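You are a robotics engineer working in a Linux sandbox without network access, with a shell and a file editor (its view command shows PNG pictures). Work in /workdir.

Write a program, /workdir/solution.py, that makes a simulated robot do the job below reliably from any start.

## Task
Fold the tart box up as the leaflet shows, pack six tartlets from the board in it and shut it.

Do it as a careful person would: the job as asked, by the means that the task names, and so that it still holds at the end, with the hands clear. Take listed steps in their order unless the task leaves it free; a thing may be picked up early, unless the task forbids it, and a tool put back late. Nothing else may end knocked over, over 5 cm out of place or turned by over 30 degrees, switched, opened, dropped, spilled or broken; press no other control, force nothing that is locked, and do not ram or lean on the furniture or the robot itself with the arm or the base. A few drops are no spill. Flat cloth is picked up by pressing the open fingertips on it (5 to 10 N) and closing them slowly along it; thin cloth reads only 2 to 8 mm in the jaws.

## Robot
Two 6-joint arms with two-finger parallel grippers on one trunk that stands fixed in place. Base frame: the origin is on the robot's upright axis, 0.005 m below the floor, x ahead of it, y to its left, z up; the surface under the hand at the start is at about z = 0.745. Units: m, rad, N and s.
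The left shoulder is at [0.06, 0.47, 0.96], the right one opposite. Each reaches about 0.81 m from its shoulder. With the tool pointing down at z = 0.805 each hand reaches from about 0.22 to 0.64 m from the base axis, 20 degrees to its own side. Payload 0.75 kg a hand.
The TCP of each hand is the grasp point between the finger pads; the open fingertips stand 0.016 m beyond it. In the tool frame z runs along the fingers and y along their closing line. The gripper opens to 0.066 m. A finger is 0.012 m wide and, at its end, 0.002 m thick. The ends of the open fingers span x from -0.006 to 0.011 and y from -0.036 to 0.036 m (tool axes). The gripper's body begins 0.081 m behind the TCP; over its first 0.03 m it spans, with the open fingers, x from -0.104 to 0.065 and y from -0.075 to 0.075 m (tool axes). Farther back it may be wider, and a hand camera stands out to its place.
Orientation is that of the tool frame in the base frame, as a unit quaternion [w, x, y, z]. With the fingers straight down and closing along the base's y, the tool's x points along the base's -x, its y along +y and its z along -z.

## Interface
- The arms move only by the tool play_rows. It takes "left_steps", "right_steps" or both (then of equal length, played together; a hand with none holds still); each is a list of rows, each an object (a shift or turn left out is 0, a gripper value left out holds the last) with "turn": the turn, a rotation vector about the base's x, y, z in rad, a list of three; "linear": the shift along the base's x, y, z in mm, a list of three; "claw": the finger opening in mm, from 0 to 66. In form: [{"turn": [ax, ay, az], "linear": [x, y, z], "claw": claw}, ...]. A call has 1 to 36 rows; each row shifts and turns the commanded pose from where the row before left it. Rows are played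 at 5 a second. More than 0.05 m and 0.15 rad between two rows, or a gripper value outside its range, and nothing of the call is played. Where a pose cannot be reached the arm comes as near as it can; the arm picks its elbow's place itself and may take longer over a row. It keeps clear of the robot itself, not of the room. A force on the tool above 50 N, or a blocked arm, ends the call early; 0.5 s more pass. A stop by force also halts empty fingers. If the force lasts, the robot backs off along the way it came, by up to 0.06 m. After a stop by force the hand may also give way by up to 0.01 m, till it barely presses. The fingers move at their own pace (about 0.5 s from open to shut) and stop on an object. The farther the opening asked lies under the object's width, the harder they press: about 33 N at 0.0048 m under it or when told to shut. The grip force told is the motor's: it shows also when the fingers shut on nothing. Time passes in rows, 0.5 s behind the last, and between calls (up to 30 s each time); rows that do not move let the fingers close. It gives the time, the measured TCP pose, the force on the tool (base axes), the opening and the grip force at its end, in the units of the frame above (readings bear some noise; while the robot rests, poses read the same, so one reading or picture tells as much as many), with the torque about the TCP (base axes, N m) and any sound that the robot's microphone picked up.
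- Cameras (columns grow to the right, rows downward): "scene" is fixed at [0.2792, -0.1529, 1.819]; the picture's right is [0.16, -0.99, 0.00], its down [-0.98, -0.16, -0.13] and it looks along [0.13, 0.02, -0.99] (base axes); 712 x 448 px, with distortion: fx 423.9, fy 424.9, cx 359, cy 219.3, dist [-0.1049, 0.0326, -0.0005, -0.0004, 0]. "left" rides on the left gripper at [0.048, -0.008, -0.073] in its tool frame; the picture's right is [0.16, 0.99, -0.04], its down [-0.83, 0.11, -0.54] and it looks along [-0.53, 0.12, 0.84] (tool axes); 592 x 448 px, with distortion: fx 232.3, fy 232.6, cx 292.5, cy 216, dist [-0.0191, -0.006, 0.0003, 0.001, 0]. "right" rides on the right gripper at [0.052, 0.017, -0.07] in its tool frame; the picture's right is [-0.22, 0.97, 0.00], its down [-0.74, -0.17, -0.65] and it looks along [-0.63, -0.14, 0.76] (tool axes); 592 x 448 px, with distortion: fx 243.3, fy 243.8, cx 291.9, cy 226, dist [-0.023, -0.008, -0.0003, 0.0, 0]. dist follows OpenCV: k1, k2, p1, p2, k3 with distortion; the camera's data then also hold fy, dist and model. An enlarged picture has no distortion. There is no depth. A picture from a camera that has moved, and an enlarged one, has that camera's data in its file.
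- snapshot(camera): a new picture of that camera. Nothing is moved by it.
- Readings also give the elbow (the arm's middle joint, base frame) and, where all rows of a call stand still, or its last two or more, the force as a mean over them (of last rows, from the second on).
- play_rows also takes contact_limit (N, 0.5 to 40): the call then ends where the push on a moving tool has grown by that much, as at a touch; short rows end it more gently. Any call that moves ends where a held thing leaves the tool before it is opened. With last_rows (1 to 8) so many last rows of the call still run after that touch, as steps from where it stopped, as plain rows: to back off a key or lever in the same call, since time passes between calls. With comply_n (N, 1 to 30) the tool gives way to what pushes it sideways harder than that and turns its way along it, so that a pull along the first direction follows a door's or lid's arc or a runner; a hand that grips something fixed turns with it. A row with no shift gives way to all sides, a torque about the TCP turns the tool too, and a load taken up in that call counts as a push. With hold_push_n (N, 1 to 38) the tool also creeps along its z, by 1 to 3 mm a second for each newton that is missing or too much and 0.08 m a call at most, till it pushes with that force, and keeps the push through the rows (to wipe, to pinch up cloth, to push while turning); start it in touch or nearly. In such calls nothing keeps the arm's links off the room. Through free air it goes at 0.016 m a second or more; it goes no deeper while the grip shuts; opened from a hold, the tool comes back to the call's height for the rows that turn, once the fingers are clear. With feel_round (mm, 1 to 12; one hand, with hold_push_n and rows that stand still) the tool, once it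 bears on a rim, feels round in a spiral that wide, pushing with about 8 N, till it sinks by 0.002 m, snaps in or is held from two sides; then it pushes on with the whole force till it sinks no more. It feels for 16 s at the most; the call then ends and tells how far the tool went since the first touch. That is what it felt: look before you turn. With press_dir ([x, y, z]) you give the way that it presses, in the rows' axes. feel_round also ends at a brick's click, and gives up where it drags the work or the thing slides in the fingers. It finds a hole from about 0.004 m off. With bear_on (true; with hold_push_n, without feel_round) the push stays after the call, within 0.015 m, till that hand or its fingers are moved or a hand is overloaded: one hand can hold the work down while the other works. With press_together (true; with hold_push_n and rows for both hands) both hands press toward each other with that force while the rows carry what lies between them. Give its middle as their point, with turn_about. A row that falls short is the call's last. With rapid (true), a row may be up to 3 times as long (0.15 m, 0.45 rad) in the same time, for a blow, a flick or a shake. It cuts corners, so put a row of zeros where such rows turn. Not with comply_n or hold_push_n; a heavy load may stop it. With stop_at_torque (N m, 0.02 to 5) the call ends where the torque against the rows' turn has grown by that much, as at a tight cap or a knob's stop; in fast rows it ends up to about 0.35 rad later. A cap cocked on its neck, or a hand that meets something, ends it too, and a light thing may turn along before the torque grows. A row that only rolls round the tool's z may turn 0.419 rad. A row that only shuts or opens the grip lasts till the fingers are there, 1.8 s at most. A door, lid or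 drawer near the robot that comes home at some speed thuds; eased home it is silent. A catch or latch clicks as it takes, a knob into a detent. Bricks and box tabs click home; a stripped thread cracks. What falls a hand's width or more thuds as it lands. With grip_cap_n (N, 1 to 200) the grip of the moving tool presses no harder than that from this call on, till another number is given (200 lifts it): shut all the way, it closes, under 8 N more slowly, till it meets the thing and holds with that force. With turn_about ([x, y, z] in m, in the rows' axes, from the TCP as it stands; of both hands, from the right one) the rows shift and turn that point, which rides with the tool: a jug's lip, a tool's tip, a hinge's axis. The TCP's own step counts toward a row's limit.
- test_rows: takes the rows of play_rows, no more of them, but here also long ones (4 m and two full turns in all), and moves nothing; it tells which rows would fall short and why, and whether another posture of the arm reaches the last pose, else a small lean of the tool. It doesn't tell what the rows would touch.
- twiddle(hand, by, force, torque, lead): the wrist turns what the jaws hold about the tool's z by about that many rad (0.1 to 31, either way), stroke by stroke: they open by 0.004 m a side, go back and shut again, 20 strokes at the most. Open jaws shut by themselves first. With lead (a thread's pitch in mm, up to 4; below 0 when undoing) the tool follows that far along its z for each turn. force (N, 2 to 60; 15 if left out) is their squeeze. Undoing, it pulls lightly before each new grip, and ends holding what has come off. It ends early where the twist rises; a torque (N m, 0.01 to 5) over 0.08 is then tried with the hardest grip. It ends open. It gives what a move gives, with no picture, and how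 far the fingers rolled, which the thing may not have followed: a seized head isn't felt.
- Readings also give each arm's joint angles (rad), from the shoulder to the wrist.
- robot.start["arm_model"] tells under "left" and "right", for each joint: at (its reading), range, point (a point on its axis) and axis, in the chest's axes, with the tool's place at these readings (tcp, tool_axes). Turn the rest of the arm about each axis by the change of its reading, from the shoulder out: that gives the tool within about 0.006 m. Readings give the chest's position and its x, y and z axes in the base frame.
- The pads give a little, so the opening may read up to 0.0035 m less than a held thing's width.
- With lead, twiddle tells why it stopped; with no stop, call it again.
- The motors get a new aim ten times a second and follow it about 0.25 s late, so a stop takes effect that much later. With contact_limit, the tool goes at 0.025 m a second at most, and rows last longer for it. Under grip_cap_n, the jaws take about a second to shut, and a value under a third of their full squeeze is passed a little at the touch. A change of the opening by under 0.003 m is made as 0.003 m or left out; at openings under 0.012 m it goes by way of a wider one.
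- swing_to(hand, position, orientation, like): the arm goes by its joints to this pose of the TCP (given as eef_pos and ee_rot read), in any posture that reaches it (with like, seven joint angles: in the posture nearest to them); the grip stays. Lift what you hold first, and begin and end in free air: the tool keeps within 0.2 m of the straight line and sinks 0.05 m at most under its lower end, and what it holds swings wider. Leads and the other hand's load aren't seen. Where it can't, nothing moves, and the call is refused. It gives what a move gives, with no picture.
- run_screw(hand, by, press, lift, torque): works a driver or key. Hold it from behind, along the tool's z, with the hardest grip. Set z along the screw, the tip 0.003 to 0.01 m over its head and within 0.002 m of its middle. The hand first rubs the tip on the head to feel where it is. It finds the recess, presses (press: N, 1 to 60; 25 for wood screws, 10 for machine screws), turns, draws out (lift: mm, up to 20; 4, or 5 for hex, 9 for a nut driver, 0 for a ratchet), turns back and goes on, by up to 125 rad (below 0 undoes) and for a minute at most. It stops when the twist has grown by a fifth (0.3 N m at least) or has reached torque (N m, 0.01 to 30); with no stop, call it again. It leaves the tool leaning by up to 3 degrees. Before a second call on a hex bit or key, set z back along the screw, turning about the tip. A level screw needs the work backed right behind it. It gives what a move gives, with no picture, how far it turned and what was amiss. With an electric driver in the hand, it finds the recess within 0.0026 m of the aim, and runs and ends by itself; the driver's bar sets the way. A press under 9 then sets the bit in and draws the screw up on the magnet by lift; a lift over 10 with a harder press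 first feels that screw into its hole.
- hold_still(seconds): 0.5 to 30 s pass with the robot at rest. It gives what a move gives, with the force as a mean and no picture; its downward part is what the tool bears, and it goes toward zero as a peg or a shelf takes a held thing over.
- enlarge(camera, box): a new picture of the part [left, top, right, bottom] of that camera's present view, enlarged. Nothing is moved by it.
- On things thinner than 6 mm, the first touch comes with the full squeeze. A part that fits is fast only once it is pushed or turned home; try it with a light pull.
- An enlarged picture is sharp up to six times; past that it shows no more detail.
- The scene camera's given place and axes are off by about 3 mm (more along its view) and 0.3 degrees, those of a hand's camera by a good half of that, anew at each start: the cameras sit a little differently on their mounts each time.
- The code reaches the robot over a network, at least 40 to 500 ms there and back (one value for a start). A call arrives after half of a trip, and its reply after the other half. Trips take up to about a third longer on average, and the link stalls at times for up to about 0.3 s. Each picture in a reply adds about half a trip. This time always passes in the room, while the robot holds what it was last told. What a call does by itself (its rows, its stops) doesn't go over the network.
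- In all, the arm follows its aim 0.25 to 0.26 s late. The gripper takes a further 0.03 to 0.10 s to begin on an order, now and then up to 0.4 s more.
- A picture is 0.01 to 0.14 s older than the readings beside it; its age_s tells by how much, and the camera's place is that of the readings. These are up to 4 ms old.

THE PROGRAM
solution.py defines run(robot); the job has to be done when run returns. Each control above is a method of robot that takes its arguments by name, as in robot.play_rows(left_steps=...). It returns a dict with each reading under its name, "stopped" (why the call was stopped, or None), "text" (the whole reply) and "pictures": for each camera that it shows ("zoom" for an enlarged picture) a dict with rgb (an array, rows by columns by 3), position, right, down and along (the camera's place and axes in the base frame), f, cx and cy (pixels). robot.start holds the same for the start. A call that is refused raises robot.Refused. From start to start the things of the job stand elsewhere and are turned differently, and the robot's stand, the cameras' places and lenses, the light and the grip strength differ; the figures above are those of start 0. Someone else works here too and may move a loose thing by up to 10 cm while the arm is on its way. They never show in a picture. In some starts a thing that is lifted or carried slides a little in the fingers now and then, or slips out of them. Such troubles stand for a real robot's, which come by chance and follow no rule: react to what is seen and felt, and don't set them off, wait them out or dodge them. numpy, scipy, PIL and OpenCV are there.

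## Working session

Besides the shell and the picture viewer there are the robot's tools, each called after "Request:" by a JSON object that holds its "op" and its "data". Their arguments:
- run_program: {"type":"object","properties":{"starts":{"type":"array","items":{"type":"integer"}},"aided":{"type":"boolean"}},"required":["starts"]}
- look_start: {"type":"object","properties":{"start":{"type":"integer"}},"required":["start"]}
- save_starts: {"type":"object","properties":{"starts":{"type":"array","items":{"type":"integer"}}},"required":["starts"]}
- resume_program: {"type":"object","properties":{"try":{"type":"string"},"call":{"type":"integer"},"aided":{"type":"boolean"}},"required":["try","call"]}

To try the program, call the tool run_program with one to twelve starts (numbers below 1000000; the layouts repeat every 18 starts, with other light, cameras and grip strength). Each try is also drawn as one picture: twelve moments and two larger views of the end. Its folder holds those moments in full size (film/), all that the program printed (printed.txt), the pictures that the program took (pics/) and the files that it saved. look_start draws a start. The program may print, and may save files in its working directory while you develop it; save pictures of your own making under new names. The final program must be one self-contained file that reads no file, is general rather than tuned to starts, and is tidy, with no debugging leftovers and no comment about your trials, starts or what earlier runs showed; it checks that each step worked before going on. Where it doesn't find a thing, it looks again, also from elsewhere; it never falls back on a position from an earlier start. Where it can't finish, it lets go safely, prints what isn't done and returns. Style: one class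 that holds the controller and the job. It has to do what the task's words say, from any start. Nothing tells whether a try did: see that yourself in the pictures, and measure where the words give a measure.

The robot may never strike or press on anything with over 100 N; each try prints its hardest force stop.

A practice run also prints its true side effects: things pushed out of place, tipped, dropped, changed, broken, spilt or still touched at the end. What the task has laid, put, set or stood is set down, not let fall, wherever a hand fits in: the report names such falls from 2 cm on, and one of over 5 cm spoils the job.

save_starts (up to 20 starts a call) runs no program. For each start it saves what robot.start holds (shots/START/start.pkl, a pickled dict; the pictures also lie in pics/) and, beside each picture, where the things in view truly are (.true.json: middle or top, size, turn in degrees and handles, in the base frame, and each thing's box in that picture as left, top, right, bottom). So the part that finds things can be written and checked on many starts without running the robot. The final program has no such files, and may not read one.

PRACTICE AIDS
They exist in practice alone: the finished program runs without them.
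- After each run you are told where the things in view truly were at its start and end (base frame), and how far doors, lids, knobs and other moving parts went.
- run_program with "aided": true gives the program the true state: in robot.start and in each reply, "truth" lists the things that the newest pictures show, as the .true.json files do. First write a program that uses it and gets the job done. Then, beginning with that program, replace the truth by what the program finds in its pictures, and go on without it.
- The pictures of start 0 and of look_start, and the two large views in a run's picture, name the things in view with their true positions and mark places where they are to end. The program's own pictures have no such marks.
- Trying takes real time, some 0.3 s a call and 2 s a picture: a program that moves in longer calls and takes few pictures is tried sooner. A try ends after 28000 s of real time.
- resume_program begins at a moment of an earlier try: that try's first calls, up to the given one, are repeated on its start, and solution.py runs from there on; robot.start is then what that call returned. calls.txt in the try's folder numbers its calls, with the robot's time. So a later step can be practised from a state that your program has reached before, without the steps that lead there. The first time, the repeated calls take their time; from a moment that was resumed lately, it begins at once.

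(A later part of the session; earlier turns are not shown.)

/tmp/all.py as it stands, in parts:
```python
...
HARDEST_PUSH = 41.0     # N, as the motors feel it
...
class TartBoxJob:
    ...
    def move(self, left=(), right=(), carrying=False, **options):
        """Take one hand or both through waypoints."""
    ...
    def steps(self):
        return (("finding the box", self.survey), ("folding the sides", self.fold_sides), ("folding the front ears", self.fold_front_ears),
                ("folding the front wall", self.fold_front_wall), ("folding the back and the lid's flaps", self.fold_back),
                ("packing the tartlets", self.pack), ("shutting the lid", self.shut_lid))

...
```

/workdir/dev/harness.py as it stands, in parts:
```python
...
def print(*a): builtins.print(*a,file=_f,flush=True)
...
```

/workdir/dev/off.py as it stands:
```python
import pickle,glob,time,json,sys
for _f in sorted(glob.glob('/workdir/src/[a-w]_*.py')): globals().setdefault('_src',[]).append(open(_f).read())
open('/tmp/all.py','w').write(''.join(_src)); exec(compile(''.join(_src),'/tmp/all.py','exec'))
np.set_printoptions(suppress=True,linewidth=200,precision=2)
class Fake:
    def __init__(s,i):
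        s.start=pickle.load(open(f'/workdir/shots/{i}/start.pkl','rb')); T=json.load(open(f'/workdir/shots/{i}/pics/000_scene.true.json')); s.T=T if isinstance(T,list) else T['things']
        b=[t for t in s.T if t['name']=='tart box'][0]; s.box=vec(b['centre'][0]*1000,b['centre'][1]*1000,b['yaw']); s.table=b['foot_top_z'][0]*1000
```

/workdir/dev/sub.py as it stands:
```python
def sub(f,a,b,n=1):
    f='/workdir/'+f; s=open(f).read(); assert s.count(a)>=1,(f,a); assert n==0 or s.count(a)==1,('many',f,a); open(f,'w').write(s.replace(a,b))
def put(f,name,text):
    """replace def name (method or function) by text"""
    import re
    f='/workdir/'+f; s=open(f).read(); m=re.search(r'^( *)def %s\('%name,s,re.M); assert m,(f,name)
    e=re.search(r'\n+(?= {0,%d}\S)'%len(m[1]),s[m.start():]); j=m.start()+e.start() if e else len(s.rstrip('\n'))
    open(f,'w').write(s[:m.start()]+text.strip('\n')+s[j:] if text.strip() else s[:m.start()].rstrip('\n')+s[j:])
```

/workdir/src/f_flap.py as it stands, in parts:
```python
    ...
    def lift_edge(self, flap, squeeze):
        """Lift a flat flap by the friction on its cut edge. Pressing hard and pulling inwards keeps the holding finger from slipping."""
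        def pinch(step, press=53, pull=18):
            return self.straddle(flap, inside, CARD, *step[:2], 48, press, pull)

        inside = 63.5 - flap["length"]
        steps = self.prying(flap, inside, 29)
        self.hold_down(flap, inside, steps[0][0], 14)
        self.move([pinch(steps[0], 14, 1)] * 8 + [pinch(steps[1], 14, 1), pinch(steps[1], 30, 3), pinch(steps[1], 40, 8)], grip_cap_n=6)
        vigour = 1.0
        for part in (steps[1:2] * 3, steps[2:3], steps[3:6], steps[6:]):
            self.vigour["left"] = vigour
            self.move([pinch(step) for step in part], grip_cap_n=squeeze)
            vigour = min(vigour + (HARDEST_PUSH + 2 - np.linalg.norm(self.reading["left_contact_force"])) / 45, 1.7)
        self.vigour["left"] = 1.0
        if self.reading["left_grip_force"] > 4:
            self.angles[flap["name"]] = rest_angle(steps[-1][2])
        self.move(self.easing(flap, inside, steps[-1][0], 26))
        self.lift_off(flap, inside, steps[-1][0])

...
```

```bash
cd /workdir && python3 - <<'E'
exec(open('dev/sub.py').read())
sub('src/f_flap.py','''        def pinch(step, press=53, pull=18):''','''        def pinch(step, press=38, pull=8):''')
sub('src/f_flap.py','''        self.move([pinch(steps[0], 14, 1)] * 8 + [pinch(steps[1], 14, 1), pinch(steps[1], 30, 3), pinch(steps[1], 40, 8)], grip_cap_n=6)
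        vigour = 1.0
        for part in (steps[1:2] * 3, steps[2:3], steps[3:6], steps[6:]):
            self.vigour["left"] = vigour
            self.move([pinch(step) for step in part], grip_cap_n=squeeze)
            vigour = min(vigour + (HARDEST_PUSH + 2 - np.linalg.norm(self.reading["left_contact_force"])) / 45, 1.7)
''','''        self.move([pinch(steps[0], 14, 1)] * 8, grip_cap_n=6)
        vigour = 1.0
        for number, part in enumerate((steps[1:2], steps[1:2], steps[1:2] * 3, steps[2:4], steps[4:6], steps[6:])):
            self.vigour["left"] = vigour
            self.move([pinch(step) for step in part], grip_cap_n=squeeze if number > 1 else 6)
            vigour = min(vigour + (HARDEST_PUSH + 1 - np.linalg.norm(self.reading["left_contact_force"])) / 55, 1.7)
''')
E
grep -n "mark\|lift_edge\|goal" runs/136_start207/out.txt | head -60 | cut -c1-150; cat dev/pst.py; cat mk.sh
```

```text
5:== mark cal 40 t=70
8:46 lift_edge: L(83.6 0.6 1.9)(144.0 1.3 1.6) F(12 -6 29) g58.4/7 rs=2
9:47 lift_edge: L(83.3 0.4 1.8)(143.6 1.2 1.5) F(17 -6 36) g58.3/13 rs=3
10:48 lift_edge: L(83.2 0.2 1.6)(143.4 1.1 3.0) F(19 -10 36) g58.2/13 rs=4
11:49 lift_edge: L(83.0 0.3 1.5)(142.2 1.1 9.8) F(18 -7 41) g57.8/11 rs=13
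12:50 lift_edge: L(82.4 0.6 2.1)(124.9 0.3 23.4) F(9 -2 29) g45.5/0 rs=9
13:51 lift_edge: L(81.9 1.1 2.5)(141.3 1.6 32.6) F(0 2 16) g64.6/0 
16:59 lift_edge: L(80.0 -0.6 2.5)(142.7 0.2 2.9) F(10 -5 28) g60.7/4 rs=13
17:60 lift_edge: L(79.7 -0.8 2.4)(142.3 -0.0 2.7) F(17 -7 34) g60.6/9 rs=12
18:61 lift_edge: L(79.9 -0.9 2.1)(142.4 -0.1 4.1) F(19 -9 44) g60.5/9 rs=15
19:62 lift_edge: L(79.9 -0.9 2.1)(140.7 0.1 11.8) F(17 -7 40) g59.6/9 rs=24
20:63 lift_edge: L(81.3 0.4 2.8)(131.6 0.3 28.9) F(11 -3 26) g54.7/8 rs=48
21:64 lift_edge: L(82.6 2.6 3.0)(141.7 3.4 33.6) F(2 -2 13) g64.6/0 rs=21
29:goal right side [376.  276.   12.5] [16.]
31:goal right side [376.  276.   12.5] [16.]
35:goal left side [388.  288.   17.5] [16.]
39:104 lift_edge: L(-80.4 -0.4 2.7)(-143.8 -0.2 2.5) F(-6 2 26) g61.4/6 ls=3
40:105 lift_edge: L(-80.0 -0.2 2.8)(-143.4 0.0 2.5) F(-10 2 26) g61.4/10 
41:106 lift_edge: L(-80.0 -0.3 2.5)(-143.3 -0.1 4.6) F(-13 3 36) g61.3/10 ls=6
42:107 lift_edge: L(-79.8 -0.2 2.3)(-141.8 -0.1 11.8) F(-14 4 38) g60.7/9 ls=15
43:108 lift_edge: L(-79.8 -0.3 3.0)(-133.2 -0.2 30.1) F(-17 2 42) g57.8/10 ls=39
44:109 lift_edge: L(-81.5 -0.7 3.4)(-141.1 -0.8 33.5) F(4 -5 17) g64.8/0 ls=14
54:== mark sides 128 t=304
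55:goal left front ear [372. 272.  10.] [16.]
62:== mark ears 158 t=411
64:goal front [392.  288.   17.5] [16.]
66:goal front [392.  288.   17.5] [16.]
90:== mark front 210 t=545
91:goal back [428. 200.  20.] [16.]
97:== mark be 227 t=608
100:233 lift_edge: L(66.5 229.2 3.2)(132.0 229.3 2.7) F(17 -5 36) g63.5/4 rs=90 rlw=2
101:234 lift_edge: L(66.3 229.0 3.1)(131.7 229.1 2.6) F(23 -5 38) g63.4/10 rlw=3
102:235 lift_edge: L(66.3 228.9 3.3)(131.7 229.0 4.5) F(23 -6 37) g63.4/10 rlw=5
103:236 lift_edge: L(66.2 228.9 3.0)(130.3 229.1 10.5) F(21 -6 35) g62.6/10 rlw=14
104:237 lift_edge: L(65.6 228.7 3.4)(118.5 228.9 30.4) F(20 -1 30) g57.4/10 rlw=48
105:238 lift_edge: L(65.7 229.1 4.1)(125.1 229.9 33.8) F(-1 1 14) g64.4/0 rlw=20
115:goal right lid wing [384.  176.    2.5] [16.8]
121:goal left lid wing [416.  176.    7.5] [16.]
125:292 lift_edge: L(-67.0 227.4 2.6)(-131.2 227.3 2.5) F(-6 -0 23) g62.2/6 llw=3
126:293 lift_edge: L(-67.0 227.5 2.6)(-131.0 227.4 2.5) F(-9 -0 22) g62.0/9 
127:294 lift_edge: L(-66.9 227.7 2.3)(-130.8 227.5 4.3) F(-16 1 34) g61.9/10 llw=6
128:295 lift_edge: L(-66.9 227.4 2.4)(-120.1 227.4 8.6) F(-11 1 32) g51.5/0 llw=0
129:296 lift_edge: L(-66.6 227.3 2.8)(-108.2 227.4 23.4) F(-13 -0 36) g44.4/0 
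130:297 lift_edge: L(-66.9 226.6 3.0)(-126.6 226.7 33.4) F(6 -3 14) g65.0/0 
133:306 lift_edge: L(-67.7 229.2 3.1)(-131.1 229.2 3.3) F(-7 1 24) g61.4/6 llw=3
134:307 lift_edge: L(-67.6 229.3 3.0)(-130.9 229.3 3.2) F(-12 1 24) g61.3/9 
135:308 lift_edge: L(-67.6 229.2 2.9)(-130.8 229.2 4.8) F(-14 0 30) g61.2/9 llw=6
136:309 lift_edge: L(-67.7 229.0 2.7)(-116.8 228.8 8.5) F(-8 0 28) g47.5/0 llw=0
137:310 lift_edge: L(-67.0 229.0 2.9)(-109.0 229.0 24.0) F(-12 0 35) g45.0/0 
138:311 lift_edge: L(-67.4 228.3 3.5)(-127.0 228.1 34.1) F(4 -3 13) g65.0/0 
141:319 lift_edge: L(-68.4 229.0 2.7)(-131.4 228.7 2.8) F(-8 2 27) g61.0/5 llw=3
142:320 lift_edge: L(-68.4 229.2 2.7)(-131.1 228.9 2.7) F(-10 1 28) g60.7/12 
143:321 lift_edge: L(-68.2 229.3 2.9)(-130.9 228.9 4.5) F(-11 3 30) g60.7/12 llw=6
144:322 lift_edge: L(-68.0 229.4 2.6)(-129.6 229.0 10.1) F(-15 2 35) g60.0/13 llw=14
145:323 lift_edge: L(-67.8 229.0 3.0)(-111.2 228.7 24.9) F(-13 2 35) g46.6/0 llw=0
146:324 lift_edge: L(-68.5 228.7 3.4)(-127.8 227.9 33.7) F(5 -3 15) g64.6/0 
149:334 lift_edge: L(-67.7 231.2 2.7)(-131.0 230.4 2.7) F(-8 2 26) g61.4/6 llw=3
150:335 lift_edge: L(-67.4 231.3 2.7)(-130.8 230.5 2.7) F(-11 3 29) g61.4/9 
151:336 lift_edge: L(-67.3 231.1 2.8)(-130.6 230.3 4.6) F(-16 4 37) g61.3/9 llw=6
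152:337 lift_edge: L(-67.6 230.9 2.8)(-115.9 230.8 8.4) F(-6 0 28) g46.6/0 llw=0
# python3 dev/pst.py run n basemark -> state_p<n>.pkl from the picture log
import sys,pickle,zlib
run,n,m=sys.argv[1:4]; d=f'/workdir/runs/{run}/'
st=pickle.loads(zlib.decompress(open(d+f'state_{m}.pkl','rb').read()))
e=[e for e in pickle.load(open(d+'log.pkl','rb')) if e['n']==int(n)][0]
st.update(e['state']); st['stage']='p'; open(d+f'state_p{n}.pkl','wb').write(zlib.compress(pickle.dumps(st)))
#!/bin/bash
# usage: mk.sh exp.py [run-number mark]   (dev build; with run+mark embeds the saved state for resume_program)
cd /workdir; cat src/[a-w]_*.py dev/harness.py $1 > solution.py
if [ -n "$2" ]; then python3 - <<P >> solution.py
import zlib,glob,pickle,sys
d=sorted(glob.glob('runs/$2*'))[0]; b=open(d+'/state_$3.pkl','rb').read(); print('STATE=%r'%b); print(d,pickle.loads(zlib.decompress(b))['n'],file=sys.stderr)
P
fi
python3 -m py_compile solution.py
```

```bash
cd /workdir && grep -v "lift_edge\|pry" runs/136_start214/out.txt | head -50 | cut -c1-170; cat src/b_vis.py | sed -n 60,121p
```

```text
blank [368.5 434.9  -4.8] 747.5 321 2
left [-1.5 -0.4  0.3  4.3 -1.6  1.3 -7.7  2.  -0.4 -2.  -0.9  2.3 -0.1 -0.2  0. ] 1231 22
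right [ 0.7 -0.1  0.1 -2.8  0.2 -0.2 -3.9  4.  -3.3 -0.3 -0.  -1.4  0.1 -0.  -0. ] 1068 361
38 look (-0 0 -0)  326/0 
== mark cal 40 t=78
43 look (-0 0 -0) rs~1 476/2 
edge rs 83.0 0.013
55 look (-1 -0 0) rs~18 470/1 
edge rs 3.0 0.033
68 look (-2 -0 0) rs~27 440/21 box=0
edge rs 17.0 0.043
82 look (-0 -0 -0) rs~62 393/43 
edge rs 58.0 0.147
87 look (3 -0 -1) rs~77 313/0 rfe=-1 rs=74 rbe=-1
edge rs 73.0 0.134
goal left side [388. 256.   0.] [16.]
93 look (6 4 -0)  282/61 
96 look (-1 0 -0) ls~-9 386/52 
edge ls 83.0 0.013
102 look (-1 -0 -0) ls~89 242/139 box=(2 0 1)
edge ls 85.0 0.007
edge ls 85.0 0.011
108 look (0 0 0) ls~-10 381/59 box=0
edge ls 83.0 0.013
114 look (0 -0 -0) ls~15 316/23 
edge ls 85.0 0.008
edge ls 80.0 0.012
120 look (0 0 0) ls~-12 380/59 
edge ls 83.0 0.014
126 look (1 -1 -0) ls~15 316/23 box=(2 0 1)
edge ls 85.0 0.008
edge ls 80.0 0.012
Trouble folding the sides: the left side won't stay folded
136 look (0 0 -0) ls~-13 376/61 
edge ls 83.0 0.022
142 look (0 -0 -0) ls~14 315/23 box=0
edge ls 85.0 0.007
edge ls 80.0 0.025
== mark sides 145 t=371
157 look (-0 0 -0) lfe~82 239/82 box=(2 0 1)
edge lfe 9.0 0.009
edge lfe 82.0 0.011
172 look (0 1 0) lfe~82 237/80 box=0
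edge lfe 7.0 0.009
edge lfe 82.0 0.015
188 look (7 -1 -1) rfe~90 215/104 rfe=81
edge rfe 82.0 0.12
== mark ears 188 t=520
189 look (0 0 0)  209/108 
200 look (8 -0 2)  113/178 box=(-8 1 -2)
    pixel = project(picture, rays @ axes)
    height, width = picture["rgb"].shape[:2]
    keep = (rays @ axes[:, 2] > 0.5 * far[:, 0]) & (pixel > 4).all(1) & (pixel < (width - 5, height - 5)).all(1)
    for step in (2, 5):
        keep[keep] = ~meets_box(frames, eye, (rays + across * far * step / picture["f"])[keep])
    if keep.sum() < 5:
        return None
    tangent = unit(project(picture, (rays + np.cross(out, turned[:, :, 2])) @ axes) - pixel)
    normal = np.c_[tangent[:, 1], -tangent[:, 0]]
    normal *= np.sign(((project(picture, (rays + across) @ axes) - pixel) * normal).sum(1))[:, None]
    pixel, normal = pixel[keep], normal[keep]

    steps = np.arange(-reach - 4, reach + 4.1, 0.5)
    colours = sample(picture["smooth"], pixel[:, None] + normal[:, None] * steps[:, None])
    band = cv2.blur(colours, (5, 1))
    inner, outer = band[:, 2:-14], band[:, 14:-2]
    level = np.percentile(colours[..., 1], 90)
    rise = greenness(outer) - greenness(inner)
    valid = (rise > 0.07) & (inner[..., 1] > 0.42 * level) & (inner[..., 0] > 0.8 * outer[..., 0]) & (outer[..., 1] > 0.25 * level)
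    if valid.any():
        valid &= greenness(inner) > np.median(greenness(inner)[valid]) - 0.13
    white = cv2.GaussianBlur(colours[..., 0] - 0.5 * colours[..., 1], (5, 1), 1)
    fall = (white[:, 6:-10] - white[:, 10:-6]) / (inner[..., 1] + 20)
    best = np.clip((fall * valid).argmax(1), 1, fall.shape[1] - 2)
    rows = np.arange(len(best))
    a, b, c = fall[rows, best - 1], fall[rows, best], fall[rows, best + 1]
    found = valid[rows, best] & (b >= np.maximum(a, c)) & (b > 0.02)
    offset = steps[best + 8] + 0.25 * (a - c) / np.minimum(a - 2 * b + c, -1e-9)
    missed = ~found & (colours[:, len(steps) // 2 - 8:len(steps) // 2 + 9, 1].min(1) > 0.42 * level)
    return dict(panel=RIM_PANEL[keep][found], flat=flat[keep][found], normal=normal[found],
                pixel=(pixel + normal * offset[:, None])[found], missed=missed.sum())


def outline_errors(picture, eye, axes, angles, match):
    points = place_points(panel_frames(angles), match["panel"], match["flat"])
    return ((project(picture, (points - eye) @ axes) - match["pixel"]) * match["normal"]).sum(1)


def fit_outline(pictures, model, start, spread, reaches, prior=None):
    """Adjust parameters till the box's outline fits the pictures.

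    model(parameters, picture) gives the camera's place and axes in the box frame, and the crease angles. `spread` is
    how far each parameter may be from `prior`. Returns the parameters, and how many outline points fit and don't.
    """
    x = np.array(start, float)
    prior = x.copy() if prior is None else prior
    for reach in reaches:
        matches = [(picture, match_outline(picture, *model(x, picture), reach)) for picture in pictures]
        matches = [(picture, match) for picture, match in matches if match]

        def errors(p):
            return np.concatenate([[]] + [outline_errors(picture, *model(p, picture), match) for picture, match in matches])

        error = errors(x)
        slope = np.array([(errors(x + step * 1e-3) - error) * 1e3 for step in np.diag(spread)]).T
        for scale in (reach, reach / 2, reach / 3, reach / 4):
            weight = 1 / (1 + (error / scale) ** 2) ** 2 / max(1, reach / 4) ** 2
            normal_matrix = slope.T @ (slope * weight[:, None]) + np.eye(len(x))
            change = -np.linalg.solve(normal_matrix, slope.T @ (weight * error) + (x - prior) / spread)
            x, error = x + change * spread, error + slope @ change
    close = abs(errors(x)) < 1.5
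    return x, close.sum(), (~close).sum() + sum(match["missed"] for _, match in matches)
```

```bash
cd /workdir && cat dev/ov.py; grep -h "^edge" runs/136*/out.txt runs/122*/out.txt | awk '{k=$2; print k, $3, $4}' | sort -k1,1 -k3,3n | awk '$3>0.010 && $3<0.06{printf "%s:%s/%s ", $1,$2,$3} END{print ""}' | fold -w 200 | head -30
```

```text
exec(open('/workdir/dev/off.py').read())
def pic(e):
    p=dict(e['pic']); p['rgb']=cv2.imdecode(e['png'],1); p['smooth']=cv2.GaussianBlur(p['rgb'].astype(np.float32),(0,0),.7); return p
def job(e,start=0):
    j=TartBoxJob(Fake(start%18)); j.__dict__.update(pickle.loads(pickle.dumps(e['state']))); return j,pic(e)
def draw(j,p,k=1):
    o=cv2.resize(p['rgb'],None,fx=k,fy=k,interpolation=cv2.INTER_CUBIC); eye,ax=j.seen_from_box(j.camera(p)); m=match_outline(p,eye,ax,j.angles,5)
    if m:
        P=project(p,(place_points(panel_frames(j.angles),m['panel'],m['flat'])-eye)@ax)
        for u,v in zip(P,m['pixel']): cv2.circle(o,tuple(np.round((v+.5)*k-.5).astype(int).tolist()),1,(0,0,255),-1); cv2.circle(o,tuple(np.round((u+.5)*k-.5).astype(int).tolist()),1,(255,0,0),-1)
    return o
def logs(run): return {e['n']:e for e in pickle.load(open(glob.glob(f'/workdir/runs/{run}/log.pkl')[0],'rb'))}
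def sheet(tiles,cols,k=1,out='/tmp/m.png'):
    h=max(t.shape[0] for t in tiles); w=max(t.shape[1] for t in tiles); im=np.zeros((-(-len(tiles)//cols)*h,cols*w,3),np.uint8)
    for i,t in enumerate(tiles): im[i//cols*h:i//cols*h+t.shape[0],i%cols*w:i%cols*w+t.shape[1]]=t
    cv2.imwrite(out,cv2.resize(im[...,::-1],None,fx=k,fy=k,interpolation=cv2.INTER_AREA if k<1 else cv2.INTER_CUBIC))
lbe:125.0/0.016 lf:-5.0/0.016 lf:90.0/0.017 lf:30.0/0.027 lf:22.0/0.029 lf:35.0/0.05 lfe:82.0/0.011 lfe:70.0/0.014 lfe:82.0/0.015 lfe:82.0/0.044 llw:17.0/0.012 llw:15.0/0.016 llw:16.0/0.019 llw:31.0/0
.034 llw:41.0/0.036 llw:37.0/0.038 llw:40.0/0.038 llw:76.0/0.051 ls:85.0/0.011 ls:80.0/0.012 ls:80.0/0.012 ls:83.0/0.013 ls:83.0/0.013 ls:38.0/0.014 ls:83.0/0.014 ls:15.0/0.019 ls:83.0/0.022 ls:80.0/0
.025 ls:49.0/0.04 rfe:31.0/0.013 rfe:84.0/0.042 rfe:80.0/0.054 rlw:-5.0/0.011 rlw:27.0/0.018 rlw:71.0/0.025 rlw:13.0/0.027 rlw:16.0/0.028 rlw:35.0/0.036 rlw:31.0/0.043 rlw:17.0/0.059 rs:-5.0/0.011 rs:
10.0/0.011 rs:83.0/0.013 rs:9.0/0.014 rs:9.0/0.014 rs:9.0/0.014 rs:24.0/0.018 rs:10.0/0.019 rs:24.0/0.022 rs:43.0/0.023 rs:3.0/0.033 rs:50.0/0.036 rs:-5.0/0.038 rs:17.0/0.043 rs:-4.0/0.044 rs:24.0/0.0
49 rs:24.0/0.055 
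```

```bash
cd /workdir && python3 - <<'E'
import glob,re
out=[]
for f in sorted(glob.glob('runs/1[0-3][0-9]*/out.txt')):
    L=open(f).read().split('\n'); T={}
    for i,l in enumerate(L):
        for k,v in re.findall(r' ([a-z]+)=(-?\d+)',l): T[k]=int(v)
        if l.startswith('edge'):
            _,n,a,fit=l.split(); a=float(a); fit=float(fit)
            prev=L[i-1]
            second=prev.startswith('edge '+n+' ')
            m=re.search(r'(\d+)/(\d+)',prev)
            if a>55 and fit<0.09: out.append((fit,n,a,T.get(n,0),'H2' if second else '',f[5:17].replace('_start',':')))
for o in sorted(out): print('%.3f %s %.0f/%d %s %s'%o,end=' | ')
E
```

```text
Traceback (most recent call last):
  File "<stdin>", line 8, in <module>
ValueError: too many values to unpack (expected 4)
```

```bash
cd /workdir && python3 - <<'E'
import glob,re
out=[]
for f in sorted(glob.glob('runs/1[0-3][0-9]*/out.txt')):
    L=open(f).read().split('\n'); T={}
    for i,l in enumerate(L):
        for k,v in re.findall(r' ([a-z]+)=(-?\d+)',l): T[k]=int(v)
        if l.startswith('edge') and len(l.split())==4:
            _,n,a,fit=l.split(); a=float(a); fit=float(fit)
            prev=L[i-1]
            second=prev.startswith('edge '+n+' ')
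            if a>55 and (fit<0.075 or second): out.append((fit,n,a,T.get(n,0),'H2' if second else '',f[5:17].replace('_start',':')))
for o in sorted(out): print('%.3f %s %.0f/%d %s %s'%o,end=' | ')
E
```

```text
0.001 llw 87/0  136:215 | 0.001 ls 80/0  136:220 | 0.001 ls 81/0  136:220 | 0.001 rs 98/16  136:220 | 0.002 lf 87/19  136:217 | 0.002 lf 87/20  136:215 | 0.002 lf 100/0  122:204 | 0.002 lf 102/0  111:158 | 0.002 lf 102/0  111:58/ | 0.002 lf 116/0  136:215 | 0.002 llw 56/0  122:209 | 0.002 llw 58/1  136:207 | 0.002 llw 59/0  122:207 | 0.002 llw 59/0  122:207 | 0.002 llw 60/0  136:207 | 0.002 llw 61/0  122:207 | 0.002 llw 61/0  136:221 | 0.002 llw 63/0  110:47/ | 0.002 llw 63/1 H2 136:207 | 0.002 llw 67/0  136:207 | 0.002 llw 68/0  111:119 | 0.002 llw 69/1  136:207 | 0.002 llw 70/1 H2 136:207 | 0.002 llw 71/0  122:207 | 0.002 llw 71/0 H2 122:207 | 0.002 llw 73/0  110:119 | 0.002 llw 73/0  111:53/ | 0.002 llw 73/0 H2 122:207 | 0.002 llw 73/1  136:207 | 0.002 llw 74/0 H2 122:207 | 0.002 llw 75/0  122:207 | 0.002 llw 75/0 H2 122:207 | 0.002 llw 75/0 H2 136:207 | 0.002 llw 77/0  111:102 | 0.002 llw 77/0  136:207 | 0.002 llw 77/1  136:207 | 0.002 llw 78/0  122:207 | 0.002 llw 78/1  136:207 | 0.002 llw 79/0  122:207 | 0.002 llw 79/0  122:207 | 0.002 llw 79/0  136:207 | 0.002 llw 79/0  136:207 | 0.002 llw 80/0  122:207 | 0.002 llw 80/0  136:207 | 0.002 llw 80/1  136:207 | 0.002 llw 81/1  136:207 | 0.002 llw 82/0  122:204 | 0.002 llw 82/1  136:207 | 0.002 llw 82/1  136:207 | 0.002 llw 83/1  136:207 | 0.002 llw 86/0 H2 122:207 | 0.002 llw 86/1  136:207 | 0.002 llw 87/3  122:202 | 0.002 llw 88/0  111:52/ | 0.002 llw 88/1  136:207 | 0.002 llw 88/1  136:207 | 0.002 llw 89/0  122:207 | 0.002 llw 89/0  136:208 | 0.002 llw 89/1  136:207 | 0.002 llw 89/1  136:207 | 0.002 llw 89/1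  136:207 | 0.002 llw 89/20  136:221 | 0.002 llw 90/1  136:207 | 0.002 llw 91/0  122:207 | 0.002 llw 91/0  136:207 | 0.002 llw 91/0  136:207 | 0.002 llw 91/1 H2 136:207 | 0.002 llw 92/1  136:207 | 0.002 llw 93/1  136:207 | 0.002 llw 94/0  136:207 | 0.002 llw 94/1  136:207 | 0.002 llw 96/1  136:207 | 0.002 llw 96/1  136:207 | 0.002 llw 96/1  136:207 | 0.002 llw 99/1  136:207 | 0.002 llw 100/0  136:207 | 0.002 llw 101/0  122:207 | 0.002 llw 101/0  122:210 | 0.002 llw 102/0  122:207 | 0.002 llw 102/0  122:207 | 0.002 llw 103/0  110:43/ | 0.002 llw 103/0  122:207 | 0.002 llw 103/0  122:207 | 0.002 llw 105/0  111:58/ | 0.002 llw 105/0  122:202 | 0.002 llw 105/1  136:207 | 0.002 llw 106/0  122:207 | 0.002 llw 106/1 H2 136:207 | 0.002 llw 107/0  122:207 | 0.002 llw 108/0  122:207 | 0.002 llw 108/0  136:207 | 0.002 llw 108/0 H2 122:207 | 0.002 llw 108/1  136:207 | 0.002 llw 109/0  122:207 | 0.002 llw 109/0  122:207 | 0.002 llw 111/0  122:207 | 0.002 llw 113/0  122:207 | 0.002 llw 113/0  136:207 | 0.002 llw 114/0  122:207 | 0.002 llw 114/0  122:207 | 0.002 llw 114/0  136:207 | 0.002 llw 115/0  122:207 | 0.002 llw 115/0  136:207 | 0.002 llw 116/0  122:207 | 0.002 llw 116/0  122:207 | 0.002 llw 117/0  122:207 | 0.002 llw 119/0  122:207 | 0.002 llw 119/0  122:207 | 0.002 llw 120/1  136:207 | 0.002 llw 121/1  136:207 | 0.002 llw 121/3  122:202 | 0.002 llw 122/0  136:207 | 0.002 llw 122/0  136:207 | 0.002 llw 122/1  136:207 | 0.002 llw 124/0  136:207 | 0.002 llw 124/1  136:207 | 0.002 llw 125/0  110:48/ | 0.002 llw 125/0  122:207 | 0.002 llw 125/0  122:207 | 0.002 llw 125/0  122:207 | 0.002 llw 125/1  136:207 | 0.002 llw 125/1  136:207 | 0.002 ls 64/0  122:207 | 0.002 ls 66/0  136:220 | 0.002 ls 66/0  136:220 | 0.002 ls 67/0  110:47/ | 0.002 ls 67/0  134:207 | 0.002 ls 70/0  122:207 |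 0.002 ls 70/0  136:216 | 0.002 ls 72/0  136:220 | 0.002 ls 72/1  136:220 | 0.002 ls 77/0  136:220 | 0.002 ls 77/1  136:220 | 0.002 ls 78/0  136:221 | 0.002 ls 78/15  136:216 | 0.002 ls 80/0  136:215 | 0.002 ls 80/0  136:220 | 0.002 ls 80/0  136:221 | 0.002 ls 80/0 H2 136:220 | 0.002 ls 81/0  122:204 | 0.002 ls 81/0  136:220 | 0.002 ls 81/0  136:220 | 0.002 ls 81/0  136:220 | 0.002 ls 81/0  136:220 | 0.002 ls 82/0  136:220 | 0.002 ls 82/0  136:220 | 0.002 ls 82/1  136:220 | 0.002 ls 83/0  136:220 | 0.002 ls 83/1  136:220 | 0.002 ls 83/1  136:220 | 0.002 ls 84/0  136:220 | 0.002 ls 85/0  136:220 | 0.002 ls 85/1  136:220 | 0.002 ls 86/0  136:220 | 0.002 ls 86/0  136:220 | 0.002 ls 86/0  136:220 | 0.002 ls 86/1  136:220 | 0.002 ls 87/0  136:220 | 0.002 ls 88/0  122:209 | 0.002 ls 88/0  136:220 | 0.002 ls 94/0 H2 136:220 | 0.002 ls 120/0  136:220 | 0.002 ls 121/0  136:220 | 0.002 ls 121/1  136:220 | 0.002 rlw 69/0  122:210 | 0.002 rlw 72/0  136:221 | 0.002 rlw 73/0  110:48/ | 0.002 rlw 79/17  136:221 | 0.002 rlw 83/0  136:215 | 0.002 rlw 83/1  136:215 | 0.002 rlw 84/0  136:208 | 0.002 rlw 84/1  136:215 | 0.002 rlw 86/0  111:58/ | 0.002 rlw 86/1  136:217 | 0.002 rlw 91/1  122:209 | 0.002 rlw 93/0  122:204 | 0.002 rlw 93/1 H2 136:215 | 0.002 rlw 94/1 H2 136:215 | 0.002 rlw 97/0  110:119 | 0.002 rlw 105/0  122:207 | 0.002 rlw 106/0  111:102 | 0.002 rlw 112/0  136:217 | 0.002 rlw 117/0  111:52/ | 0.002 rlw 122/0  122:207 | 0.002 rs 62/0  122:207 | 0.002 rs 63/0  129:207 | 0.002 rs 63/0  134:207 | 0.002 rs 64/0  136:207 | 0.002 rs 66/9  136:207 | 0.002 rs 73/23  132:207 | 0.002 rs 78/0  136:221 | 0.002 rs 78/12  134:207 | 0.002 rs 80/14  111:102 | 0.002 rs 82/11  133:207 | 0.002 rs 85/0  110:119 | 0.002 rs 86/0  111:119 | 0.002 rs 89/4  136:220 | 0.002 rs 92/0  122:204 | 0.002 rs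 92/0  132:209 | 0.002 rs 92/0  136:220 | 0.002 rs 93/0  129:209 | 0.002 rs 94/21  133:207 | 0.002 rs 100/21  136:207 | 0.002 rs 101/0  122:207 | 0.002 rs 101/17  132:207 | 0.002 rs 105/7  122:209 | 0.002 rs 112/7 H2 129:207 | 0.002 rs 115/0  122:207 | 0.002 rs 123/0  122:207 | 0.002 rs 123/0  129:207 | 0.002 rs 125/7  129:207 | 0.003 lf 64/0  110:121 | 0.003 lf 69/0  110:127 | 0.003 lf 94/0  122:205 | 0.003 lf 99/0  122:203 | 0.003 lf 100/0  110:48/ | 0.003 lf 101/0  111:152 | 0.003 lf 101/0  122:200 | 0.003 lf 103/0  136:217 | 0.003 lf 104/0  136:212 | 0.003 lf 105/0  136:221 | 0.003 lf 115/0  110:38/ | 0.003 llw 58/1  136:207 | 0.003 llw 62/1 H2 136:207 | 0.003 llw 68/1 H2 136:207 | 0.003 llw 69/0  122:207 | 0.003 llw 73/1  136:207 | 0.003 llw 75/1  136:207 | 0.003 llw 76/1  136:207 | 0.003 llw 77/1  136:207 | 0.003 llw 78/0  122:207 | 0.003 llw 79/0  136:207 | 0.003 llw 82/1  136:207 | 0.003 llw 83/0  110:127 | 0.003 llw 84/0  110:121 | 0.003 llw 84/0  122:205 | 0.003 llw 84/0  136:217 | 0.003 llw 84/1  136:207 | 0.003 llw 84/1  136:207 | 0.003 llw 91/0  122:207 | 0.003 llw 92/0  111:152 | 0.003 llw 93/1  136:207 | 0.003 llw 94/1  136:207 | 0.003 llw 96/1  136:207 | 0.003 llw 98/1  136:207 | 0.003 llw 98/1  136:207 | 0.003 llw 102/1  136:207 | 0.003 llw 102/1  136:207 | 0.003 llw 102/1  136:207 | 0.003 llw 103/1  136:207 | 0.003 llw 104/1  136:207 | 0.003 llw 107/1  136:207 | 0.003 llw 111/0  136:219 | 0.003 llw 111/2  122:202 | 0.003 llw 112/1  136:207 | 0.003 llw 114/0  122:207 | 0.003 llw 116/1  136:207 | 0.003 llw 117/1  136:219 | 0.003 llw 121/0  122:207 | 0.003 llw 123/0  122:207 | 0.003 llw 125/1  136:207 | 0.003 ls 56/0  122:207 | 0.003 ls 59/0  111:152 | 0.003 ls 60/0  110:38/ | 0.003 ls 61/0  136:219 | 0.003 ls 66/14  133:207 | 0.003 ls 68/0  129:207 | 0.003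 ls 68/0  133:207 | 0.003 ls 69/0  122:207 | 0.003 ls 70/0  111:102 | 0.003 ls 71/0 H2 122:207 | 0.003 ls 72/16  134:207 | 0.003 ls 77/0  122:207 | 0.003 ls 78/0  122:207 | 0.003 ls 78/0  133:207 | 0.003 ls 79/0  122:207 | 0.003 ls 79/0  122:207 | 0.003 ls 79/0  129:202 | 0.003 ls 79/0  129:207 | 0.003 ls 79/14  136:221 | 0.003 ls 79/15  133:202 | 0.003 ls 80/0  122:208 | 0.003 ls 80/0  134:202 | 0.003 ls 80/0  136:220 | 0.003 ls 80/0  136:220 | 0.003 ls 80/3  133:202 | 0.003 ls 81/0  110:48/ | 0.003 ls 81/0  129:202 | 0.003 ls 81/0  132:202 | 0.003 ls 81/0  136:208 | 0.003 ls 81/0  136:220 | 0.003 ls 81/0  136:220 | 0.003 ls 81/0  136:220 | 0.003 ls 81/1  136:220 | 0.003 ls 81/12  136:208 | 0.003 ls 81/14  136:215 | 0.003 ls 81/16  122:202 | 0.003 ls 82/0  129:202 | 0.003 ls 82/0  132:202 | 0.003 ls 82/0  132:202 | 0.003 ls 82/0  136:220 | 0.003 ls 82/0  136:220 | 0.003 ls 82/0  136:220 | 0.003 ls 84/0  110:121 | 0.003 ls 85/0  111:53/ | 0.003 ls 88/0  129:207 | 0.003 ls 89/0  122:207 | 0.003 ls 89/0  122:207 | 0.003 ls 90/0  133:207 | 0.003 ls 91/1  134:207 | 0.003 ls 93/0  122:207 | 0.003 rlw 56/1  136:215 | 0.003 rlw 70/0  122:200 | 0.003 rlw 72/0  111:152 | 0.003 rlw 78/0  110:121 | 0.003 rlw 79/0  136:207 | 0.003 rlw 81/0  136:212 | 0.003 rlw 85/0  122:202 | 0.003 rlw 85/1  136:212 | 0.003 rlw 85/1  136:217 | 0.003 rlw 90/0  110:38/ | 0.003 rlw 90/0  111:158 | 0.003 rlw 93/0  111:177 | 0.003 rlw 95/1 H2 136:212 | 0.003 rlw 96/1 H2 136:217 | 0.003 rlw 105/19  136:219 | 0.003 rlw 108/3  122:207 | 0.003 rlw 111/1  136:212 | 0.003 rlw 115/0  110:127 | 0.003 rlw 121/0  110:43/ | 0.003 rs 63/0  132:207 | 0.003 rs 63/0  133:207 | 0.003 rs 64/0  122:207 | 0.003 rs 66/0  122:203 | 0.003 rs 81/0 H2 136:219 | 0.003 rs 83/0  129:207 | 0.003 rs 86/0  110:48/ | 0.003 rs 86/0  111:53/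 | 0.003 rs 87/0  110:127 | 0.003 rs 88/0  122:208 | 0.003 rs 88/0  136:208 | 0.003 rs 88/0  136:219 | 0.003 rs 90/0  136:215 | 0.003 rs 91/0  122:200 | 0.003 rs 92/13  136:215 | 0.003 rs 93/0  122:207 | 0.003 rs 97/0  122:207 | 0.003 rs 98/1  122:207 | 0.003 rs 98/7  129:207 | 0.003 rs 100/0 H2 122:207 | 0.003 rs 108/37  132:207 | 0.003 rs 109/0  122:207 | 0.003 rs 125/34  132:207 | 0.004 lf 99/0  111:142 | 0.004 lf 105/0  111:36/ | 0.004 llw 84/0  122:206 | 0.004 llw 84/0  136:212 | 0.004 llw 85/0  110:142 | 0.004 llw 95/0  122:207 | 0.004 llw 100/0  122:201 | 0.004 ls 79/0  136:220 | 0.004 ls 80/0  122:200 | 0.004 ls 80/0  122:203 | 0.004 ls 80/0  136:220 | 0.004 ls 80/0  136:220 | 0.004 ls 80/1  136:220 | 0.004 ls 80/10  122:202 | 0.004 ls 81/0  110:127 | 0.004 ls 81/0  110:43/ | 0.004 ls 81/0  136:220 | 0.004 ls 81/0  136:220 | 0.004 ls 81/0  136:220 | 0.004 ls 81/0  136:220 | 0.004 ls 81/0  136:220 | 0.004 ls 81/0  136:220 | 0.004 ls 81/0  136:220 | 0.004 ls 81/0  136:220 | 0.004 ls 81/1  136:220 | 0.004 ls 81/1  136:220 | 0.004 ls 82/0  111:58/ | 0.004 ls 82/0  136:220 | 0.004 ls 82/0  136:220 | 0.004 ls 82/0  136:220 | 0.004 ls 82/0  136:220 | 0.004 ls 82/1  136:220 | 0.004 ls 82/1  136:220 | 0.004 ls 83/0  122:205 | 0.004 ls 83/0 H2 136:220 | 0.004 ls 85/17  111:152 | 0.004 ls 87/0  122:206 | 0.004 rlw 71/1  136:215 | 0.004 rlw 91/0  122:206 | 0.004 rlw 93/0  110:142 | 0.004 rlw 94/1 H2 136:212 | 0.004 rlw 110/0  111:142 | 0.004 rlw 125/0  136:219 | 0.004 rs 66/0  122:207 | 0.004 rs 66/0  122:207 | 0.004 rs 86/0  110:142 | 0.004 rs 86/0  111:142 | 0.004 rs 86/0  111:58/ | 0.004 rs 87/0  111:152 | 0.004 rs 87/0  111:177 | 0.004 rs 87/0  122:205 | 0.004 rs 88/0  110:121 | 0.004 rs 91/0  110:38/ | 0.004 rs 91/0  110:38/ | 0.004 rs 92/0  110:38/ | 0.004 rs 92/0  110:38/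 | 0.004 rs 92/7  110:38/ | 0.004 rs 96/1 H2 136:219 | 0.004 rs 107/1  136:219 | 0.004 rs 119/28  136:220 | 0.004 rs 122/0  136:219 | 0.005 lf 98/21  136:218 | 0.005 lf 103/0  122:201 | 0.005 lf 124/0  110:45/ | 0.005 llw 70/1  136:213 | 0.005 llw 82/0  111:142 | 0.005 llw 104/0  110:45/ | 0.005 llw 104/0  136:213 | 0.005 llw 112/0  136:213 | 0.005 ls 80/0  136:220 | 0.005 ls 80/0  136:220 | 0.005 ls 80/0  136:220 | 0.005 ls 80/1 H2 136:220 | 0.005 ls 80/1 H2 136:220 | 0.005 ls 81/0  136:212 | 0.005 ls 81/0  136:220 | 0.005 ls 81/0  136:220 | 0.005 ls 81/0  136:220 | 0.005 ls 81/0  136:220 | 0.005 ls 81/0  136:220 | 0.005 ls 81/1  136:220 | 0.005 ls 81/1  136:220 | 0.005 ls 82/0  111:158 | 0.005 ls 82/0  111:177 | 0.005 ls 82/0  129:205 | 0.005 ls 82/1  136:220 | 0.005 ls 82/14  136:212 | 0.005 ls 84/0  111:146 | 0.005 ls 87/0  122:201 | 0.005 rlw 73/0  111:146 | 0.005 rlw 85/0  110:101 | 0.005 rlw 94/0  136:213 | 0.005 rs 86/0  111:146 | 0.005 rs 87/0  111:158 | 0.005 rs 87/0  122:206 | 0.005 rs 87/0  136:212 | 0.005 rs 89/14  136:218 | 0.006 lf 89/1  122:211 | 0.006 lf 95/1  136:218 | 0.006 lf 114/20  136:216 | 0.006 lf 115/0  110:101 | 0.006 ls 80/0  136:220 | 0.006 ls 81/0 H2 136:220 | 0.006 ls 81/1 H2 136:220 | 0.006 ls 120/12  110:101 | 0.006 rlw 84/0  136:218 | 0.006 rlw 92/0  110:45/ | 0.006 rs 89/0  110:101 | 0.006 rs 90/0  110:36/ | 0.006 rs 90/0  111:36/ | 0.006 rs 90/0  136:218 | 0.007 llw 82/1  110:101 | 0.007 llw 83/0  110:101 | 0.007 ls 81/0  136:218 | 0.007 ls 81/15  136:218 | 0.007 ls 82/0  136:220 | 0.007 ls 83/0  110:45/ | 0.007 ls 83/0  136:220 | 0.007 ls 85/0  136:214 | 0.007 ls 85/0  136:214 | 0.007 rlw 84/0  136:216 | 0.007 rlw 91/0  111:36/ | 0.007 rlw 93/0  122:201 | 0.007 rlw 105/1  136:212 | 0.007 rlw 105/1  136:212 | 0.007 rs 89/0  122:211 | 0.007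 rs 89/0  129:36/ | 0.007 rs 104/13  136:212 | 0.008 llw 82/3  110:101 | 0.008 ls 82/0  110:36/ | 0.008 ls 84/1  122:211 | 0.008 ls 85/0  136:214 | 0.008 ls 85/0  136:214 | 0.008 rlw 84/0  122:211 | 0.009 llw 86/0  122:211 | 0.009 ls 81/0  110:101 | 0.009 ls 82/0  111:36/ | 0.009 ls 82/0  129:36/ | 0.009 rbe 97/92  122:202 | 0.009 rfe 84/82  111:156 | 0.011 lfe 82/0 H2 136:214 | 0.011 ls 85/0 H2 136:214 | 0.011 rfe 84/82  111:102 | 0.011 rfe 84/91  110:102 | 0.012 ls 80/0 H2 136:214 | 0.012 ls 80/0 H2 136:214 | 0.012 rfe 69/74  110:102 | 0.013 ls 83/0  136:214 | 0.013 ls 83/0  136:214 | 0.013 rfe 87/93  110:102 | 0.013 rs 78/75  110:127 | 0.013 rs 83/0  136:214 | 0.014 lfe 70/79  122:202 | 0.014 ls 83/0  136:214 | 0.015 lfe 82/0 H2 136:214 | 0.015 rfe 82/82  110:102 | 0.016 lbe 125/91  122:202 | 0.017 lf 90/0  122:201 | 0.017 rfe 89/88  110:102 | 0.017 rfe 91/95  110:102 | 0.018 lfe 73/77  110:102 | 0.018 rfe 86/86  110:102 | 0.020 rlw 78/75  111:102 | 0.021 lfe 86/82  111:156 | 0.021 rfe 89/92  110:102 | 0.021 rfe 91/91  110:102 | 0.022 ls 83/0  136:214 | 0.023 rfe 85/81  111:142 | 0.024 lfe 71/61  110:142 | 0.024 lfe 81/81  111:102 | 0.024 lfe 82/81  110:102 | 0.025 lfe 69/58  111:142 | 0.025 lfe 72/66  110:142 | 0.025 ls 80/0 H2 136:214 | 0.025 rlw 71/70  122:202 | 0.026 rfe 83/81  111:158 | 0.027 lfe 73/66  110:142 | 0.027 rs 78/75  111:156 | 0.028 lfe 71/65  110:142 | 0.028 lfe 73/68  110:142 | 0.028 rs 84/81  110:127 | 0.029 rs 80/78  110:36/ | 0.030 lfe 75/68  110:142 | 0.032 rs 86/84  110:127 | 0.033 lbe 88/91  111:142 | 0.034 rfe 82/80  110:142 | 0.034 rs 74/74  111:142 | 0.035 lbe 88/91  110:142 | 0.035 rlw 79/74  110:127 | 0.036 rs 82/80  110:36/ | 0.038 lbe 93/90  110:121 | 0.038 lfe 81/81  111:158 | 0.038 lfe 85/86  110:102 | 0.039 lfe 85/80  111:142 | 0.039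 rlw 73/70  111:119 | 0.039 rs 77/76  111:102 | 0.039 rs 79/78  110:142 | 0.041 lbe 89/90  111:102 | 0.042 rfe 84/82  122:206 | 0.043 rbe 92/90  110:121 | 0.043 rfe 80/80  111:36/ | 0.044 lfe 82/81  122:206 | 0.044 ls 57/56  110:38/ | 0.044 rlw 72/70  110:101 | 0.046 llw 60/64  110:38/ | 0.048 rfe 83/82  111:177 | 0.048 rlw 76/73  110:119 | 0.049 rlw 69/68  111:146 | 0.049 rs 84/82  110:102 | 0.051 llw 76/74  136:219 | 0.052 rs 74/74  111:119 | 0.052 rs 76/74  111:146 | 0.053 rbe 87/90  111:142 | 0.054 rbe 87/90  110:142 | 0.054 rfe 80/80  122:209 | 0.054 rfe 80/82  110:121 | 0.056 lbe 93/91  110:127 | 0.057 rfe 81/82  110:36/ | 0.058 lbe 88/90  111:158 | 0.060 llw 76/80  110:38/ | 0.060 rfe 80/81  111:146 | 0.060 rlw 60/59  111:102 | 0.060 rs 75/74  111:36/ | 0.061 rs 76/74  110:101 | 0.062 ls 56/54  111:53/ | 0.063 lf 73/61  110:38/ | 0.063 rbe 90/89  110:127 | 0.064 rlw 93/94  122:202 | 0.065 lfe 80/82  110:121 | 0.065 rs 76/74  129:36/ | 0.067 rlw 94/94  111:142 | 0.067 rlw 95/94  110:142 | 0.068 lf 59/57  111:146 | 0.069 lbe 91/92  111:177 | 0.069 rlw 97/94  111:102 | 0.070 rs 74/74  110:119 | 0.071 lfe 81/81  122:209 | 0.072 llw 78/73  111:53/ | 0.072 rbe 89/89  111:102 | 0.074 rbe 87/89  111:158 | 0.081 rlw 76/75 H2 111:102 | 0.092 rfe 82/82 H2 111:102 | 0.092 rlw 68/68 H2 111:146 | 0.099 rfe 85/81 H2 111:142 | 0.102 rlw 71/70 H2 111:119 | 0.104 rs 76/76 H2 111:102 | 0.106 lfe 81/81 H2 111:102 | 0.109 lfe 63/58 H2 111:142 | 0.109 lfe 84/80 H2 111:142 | 0.113 lbe 90/90 H2 111:102 | 0.127 rlw 68/70 H2 122:202 | 0.130 rfe 77/80 H2 111:36/ | 0.133 lbe 88/91 H2 111:142 | 0.135 rbe 89/92 H2 122:202 | 0.143 rfe 82/82 H2 111:156 | 0.145 lbe 89/91 H2 122:202 | 0.153 rfe 82/82 H2 111:177 | 0.157 lfe 82/82 H2 111:156 | 0.158 rs 73/74 H2 111:142 | 0.168 rfe 82/82 H2 122:206 |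 0.172 rfe 81/81 H2 111:158 | 0.172 rfe 82/81 H2 122:202 | 0.173 lfe 80/81 H2 122:206 | 0.177 rs 70/74 H2 134:202 | 0.178 rs 75/75 H2 111:156 | 0.179 lfe 80/81 H2 111:158 | 0.179 rs 70/74 H2 132:202 | 0.179 rs 71/74 H2 122:202 | 0.183 rs 70/74 H2 133:202 | 0.185 rs 73/74 H2 111:177 | 0.191 rs 74/77 H2 129:202 | 0.196 lfe 80/79 H2 122:202 | 
```

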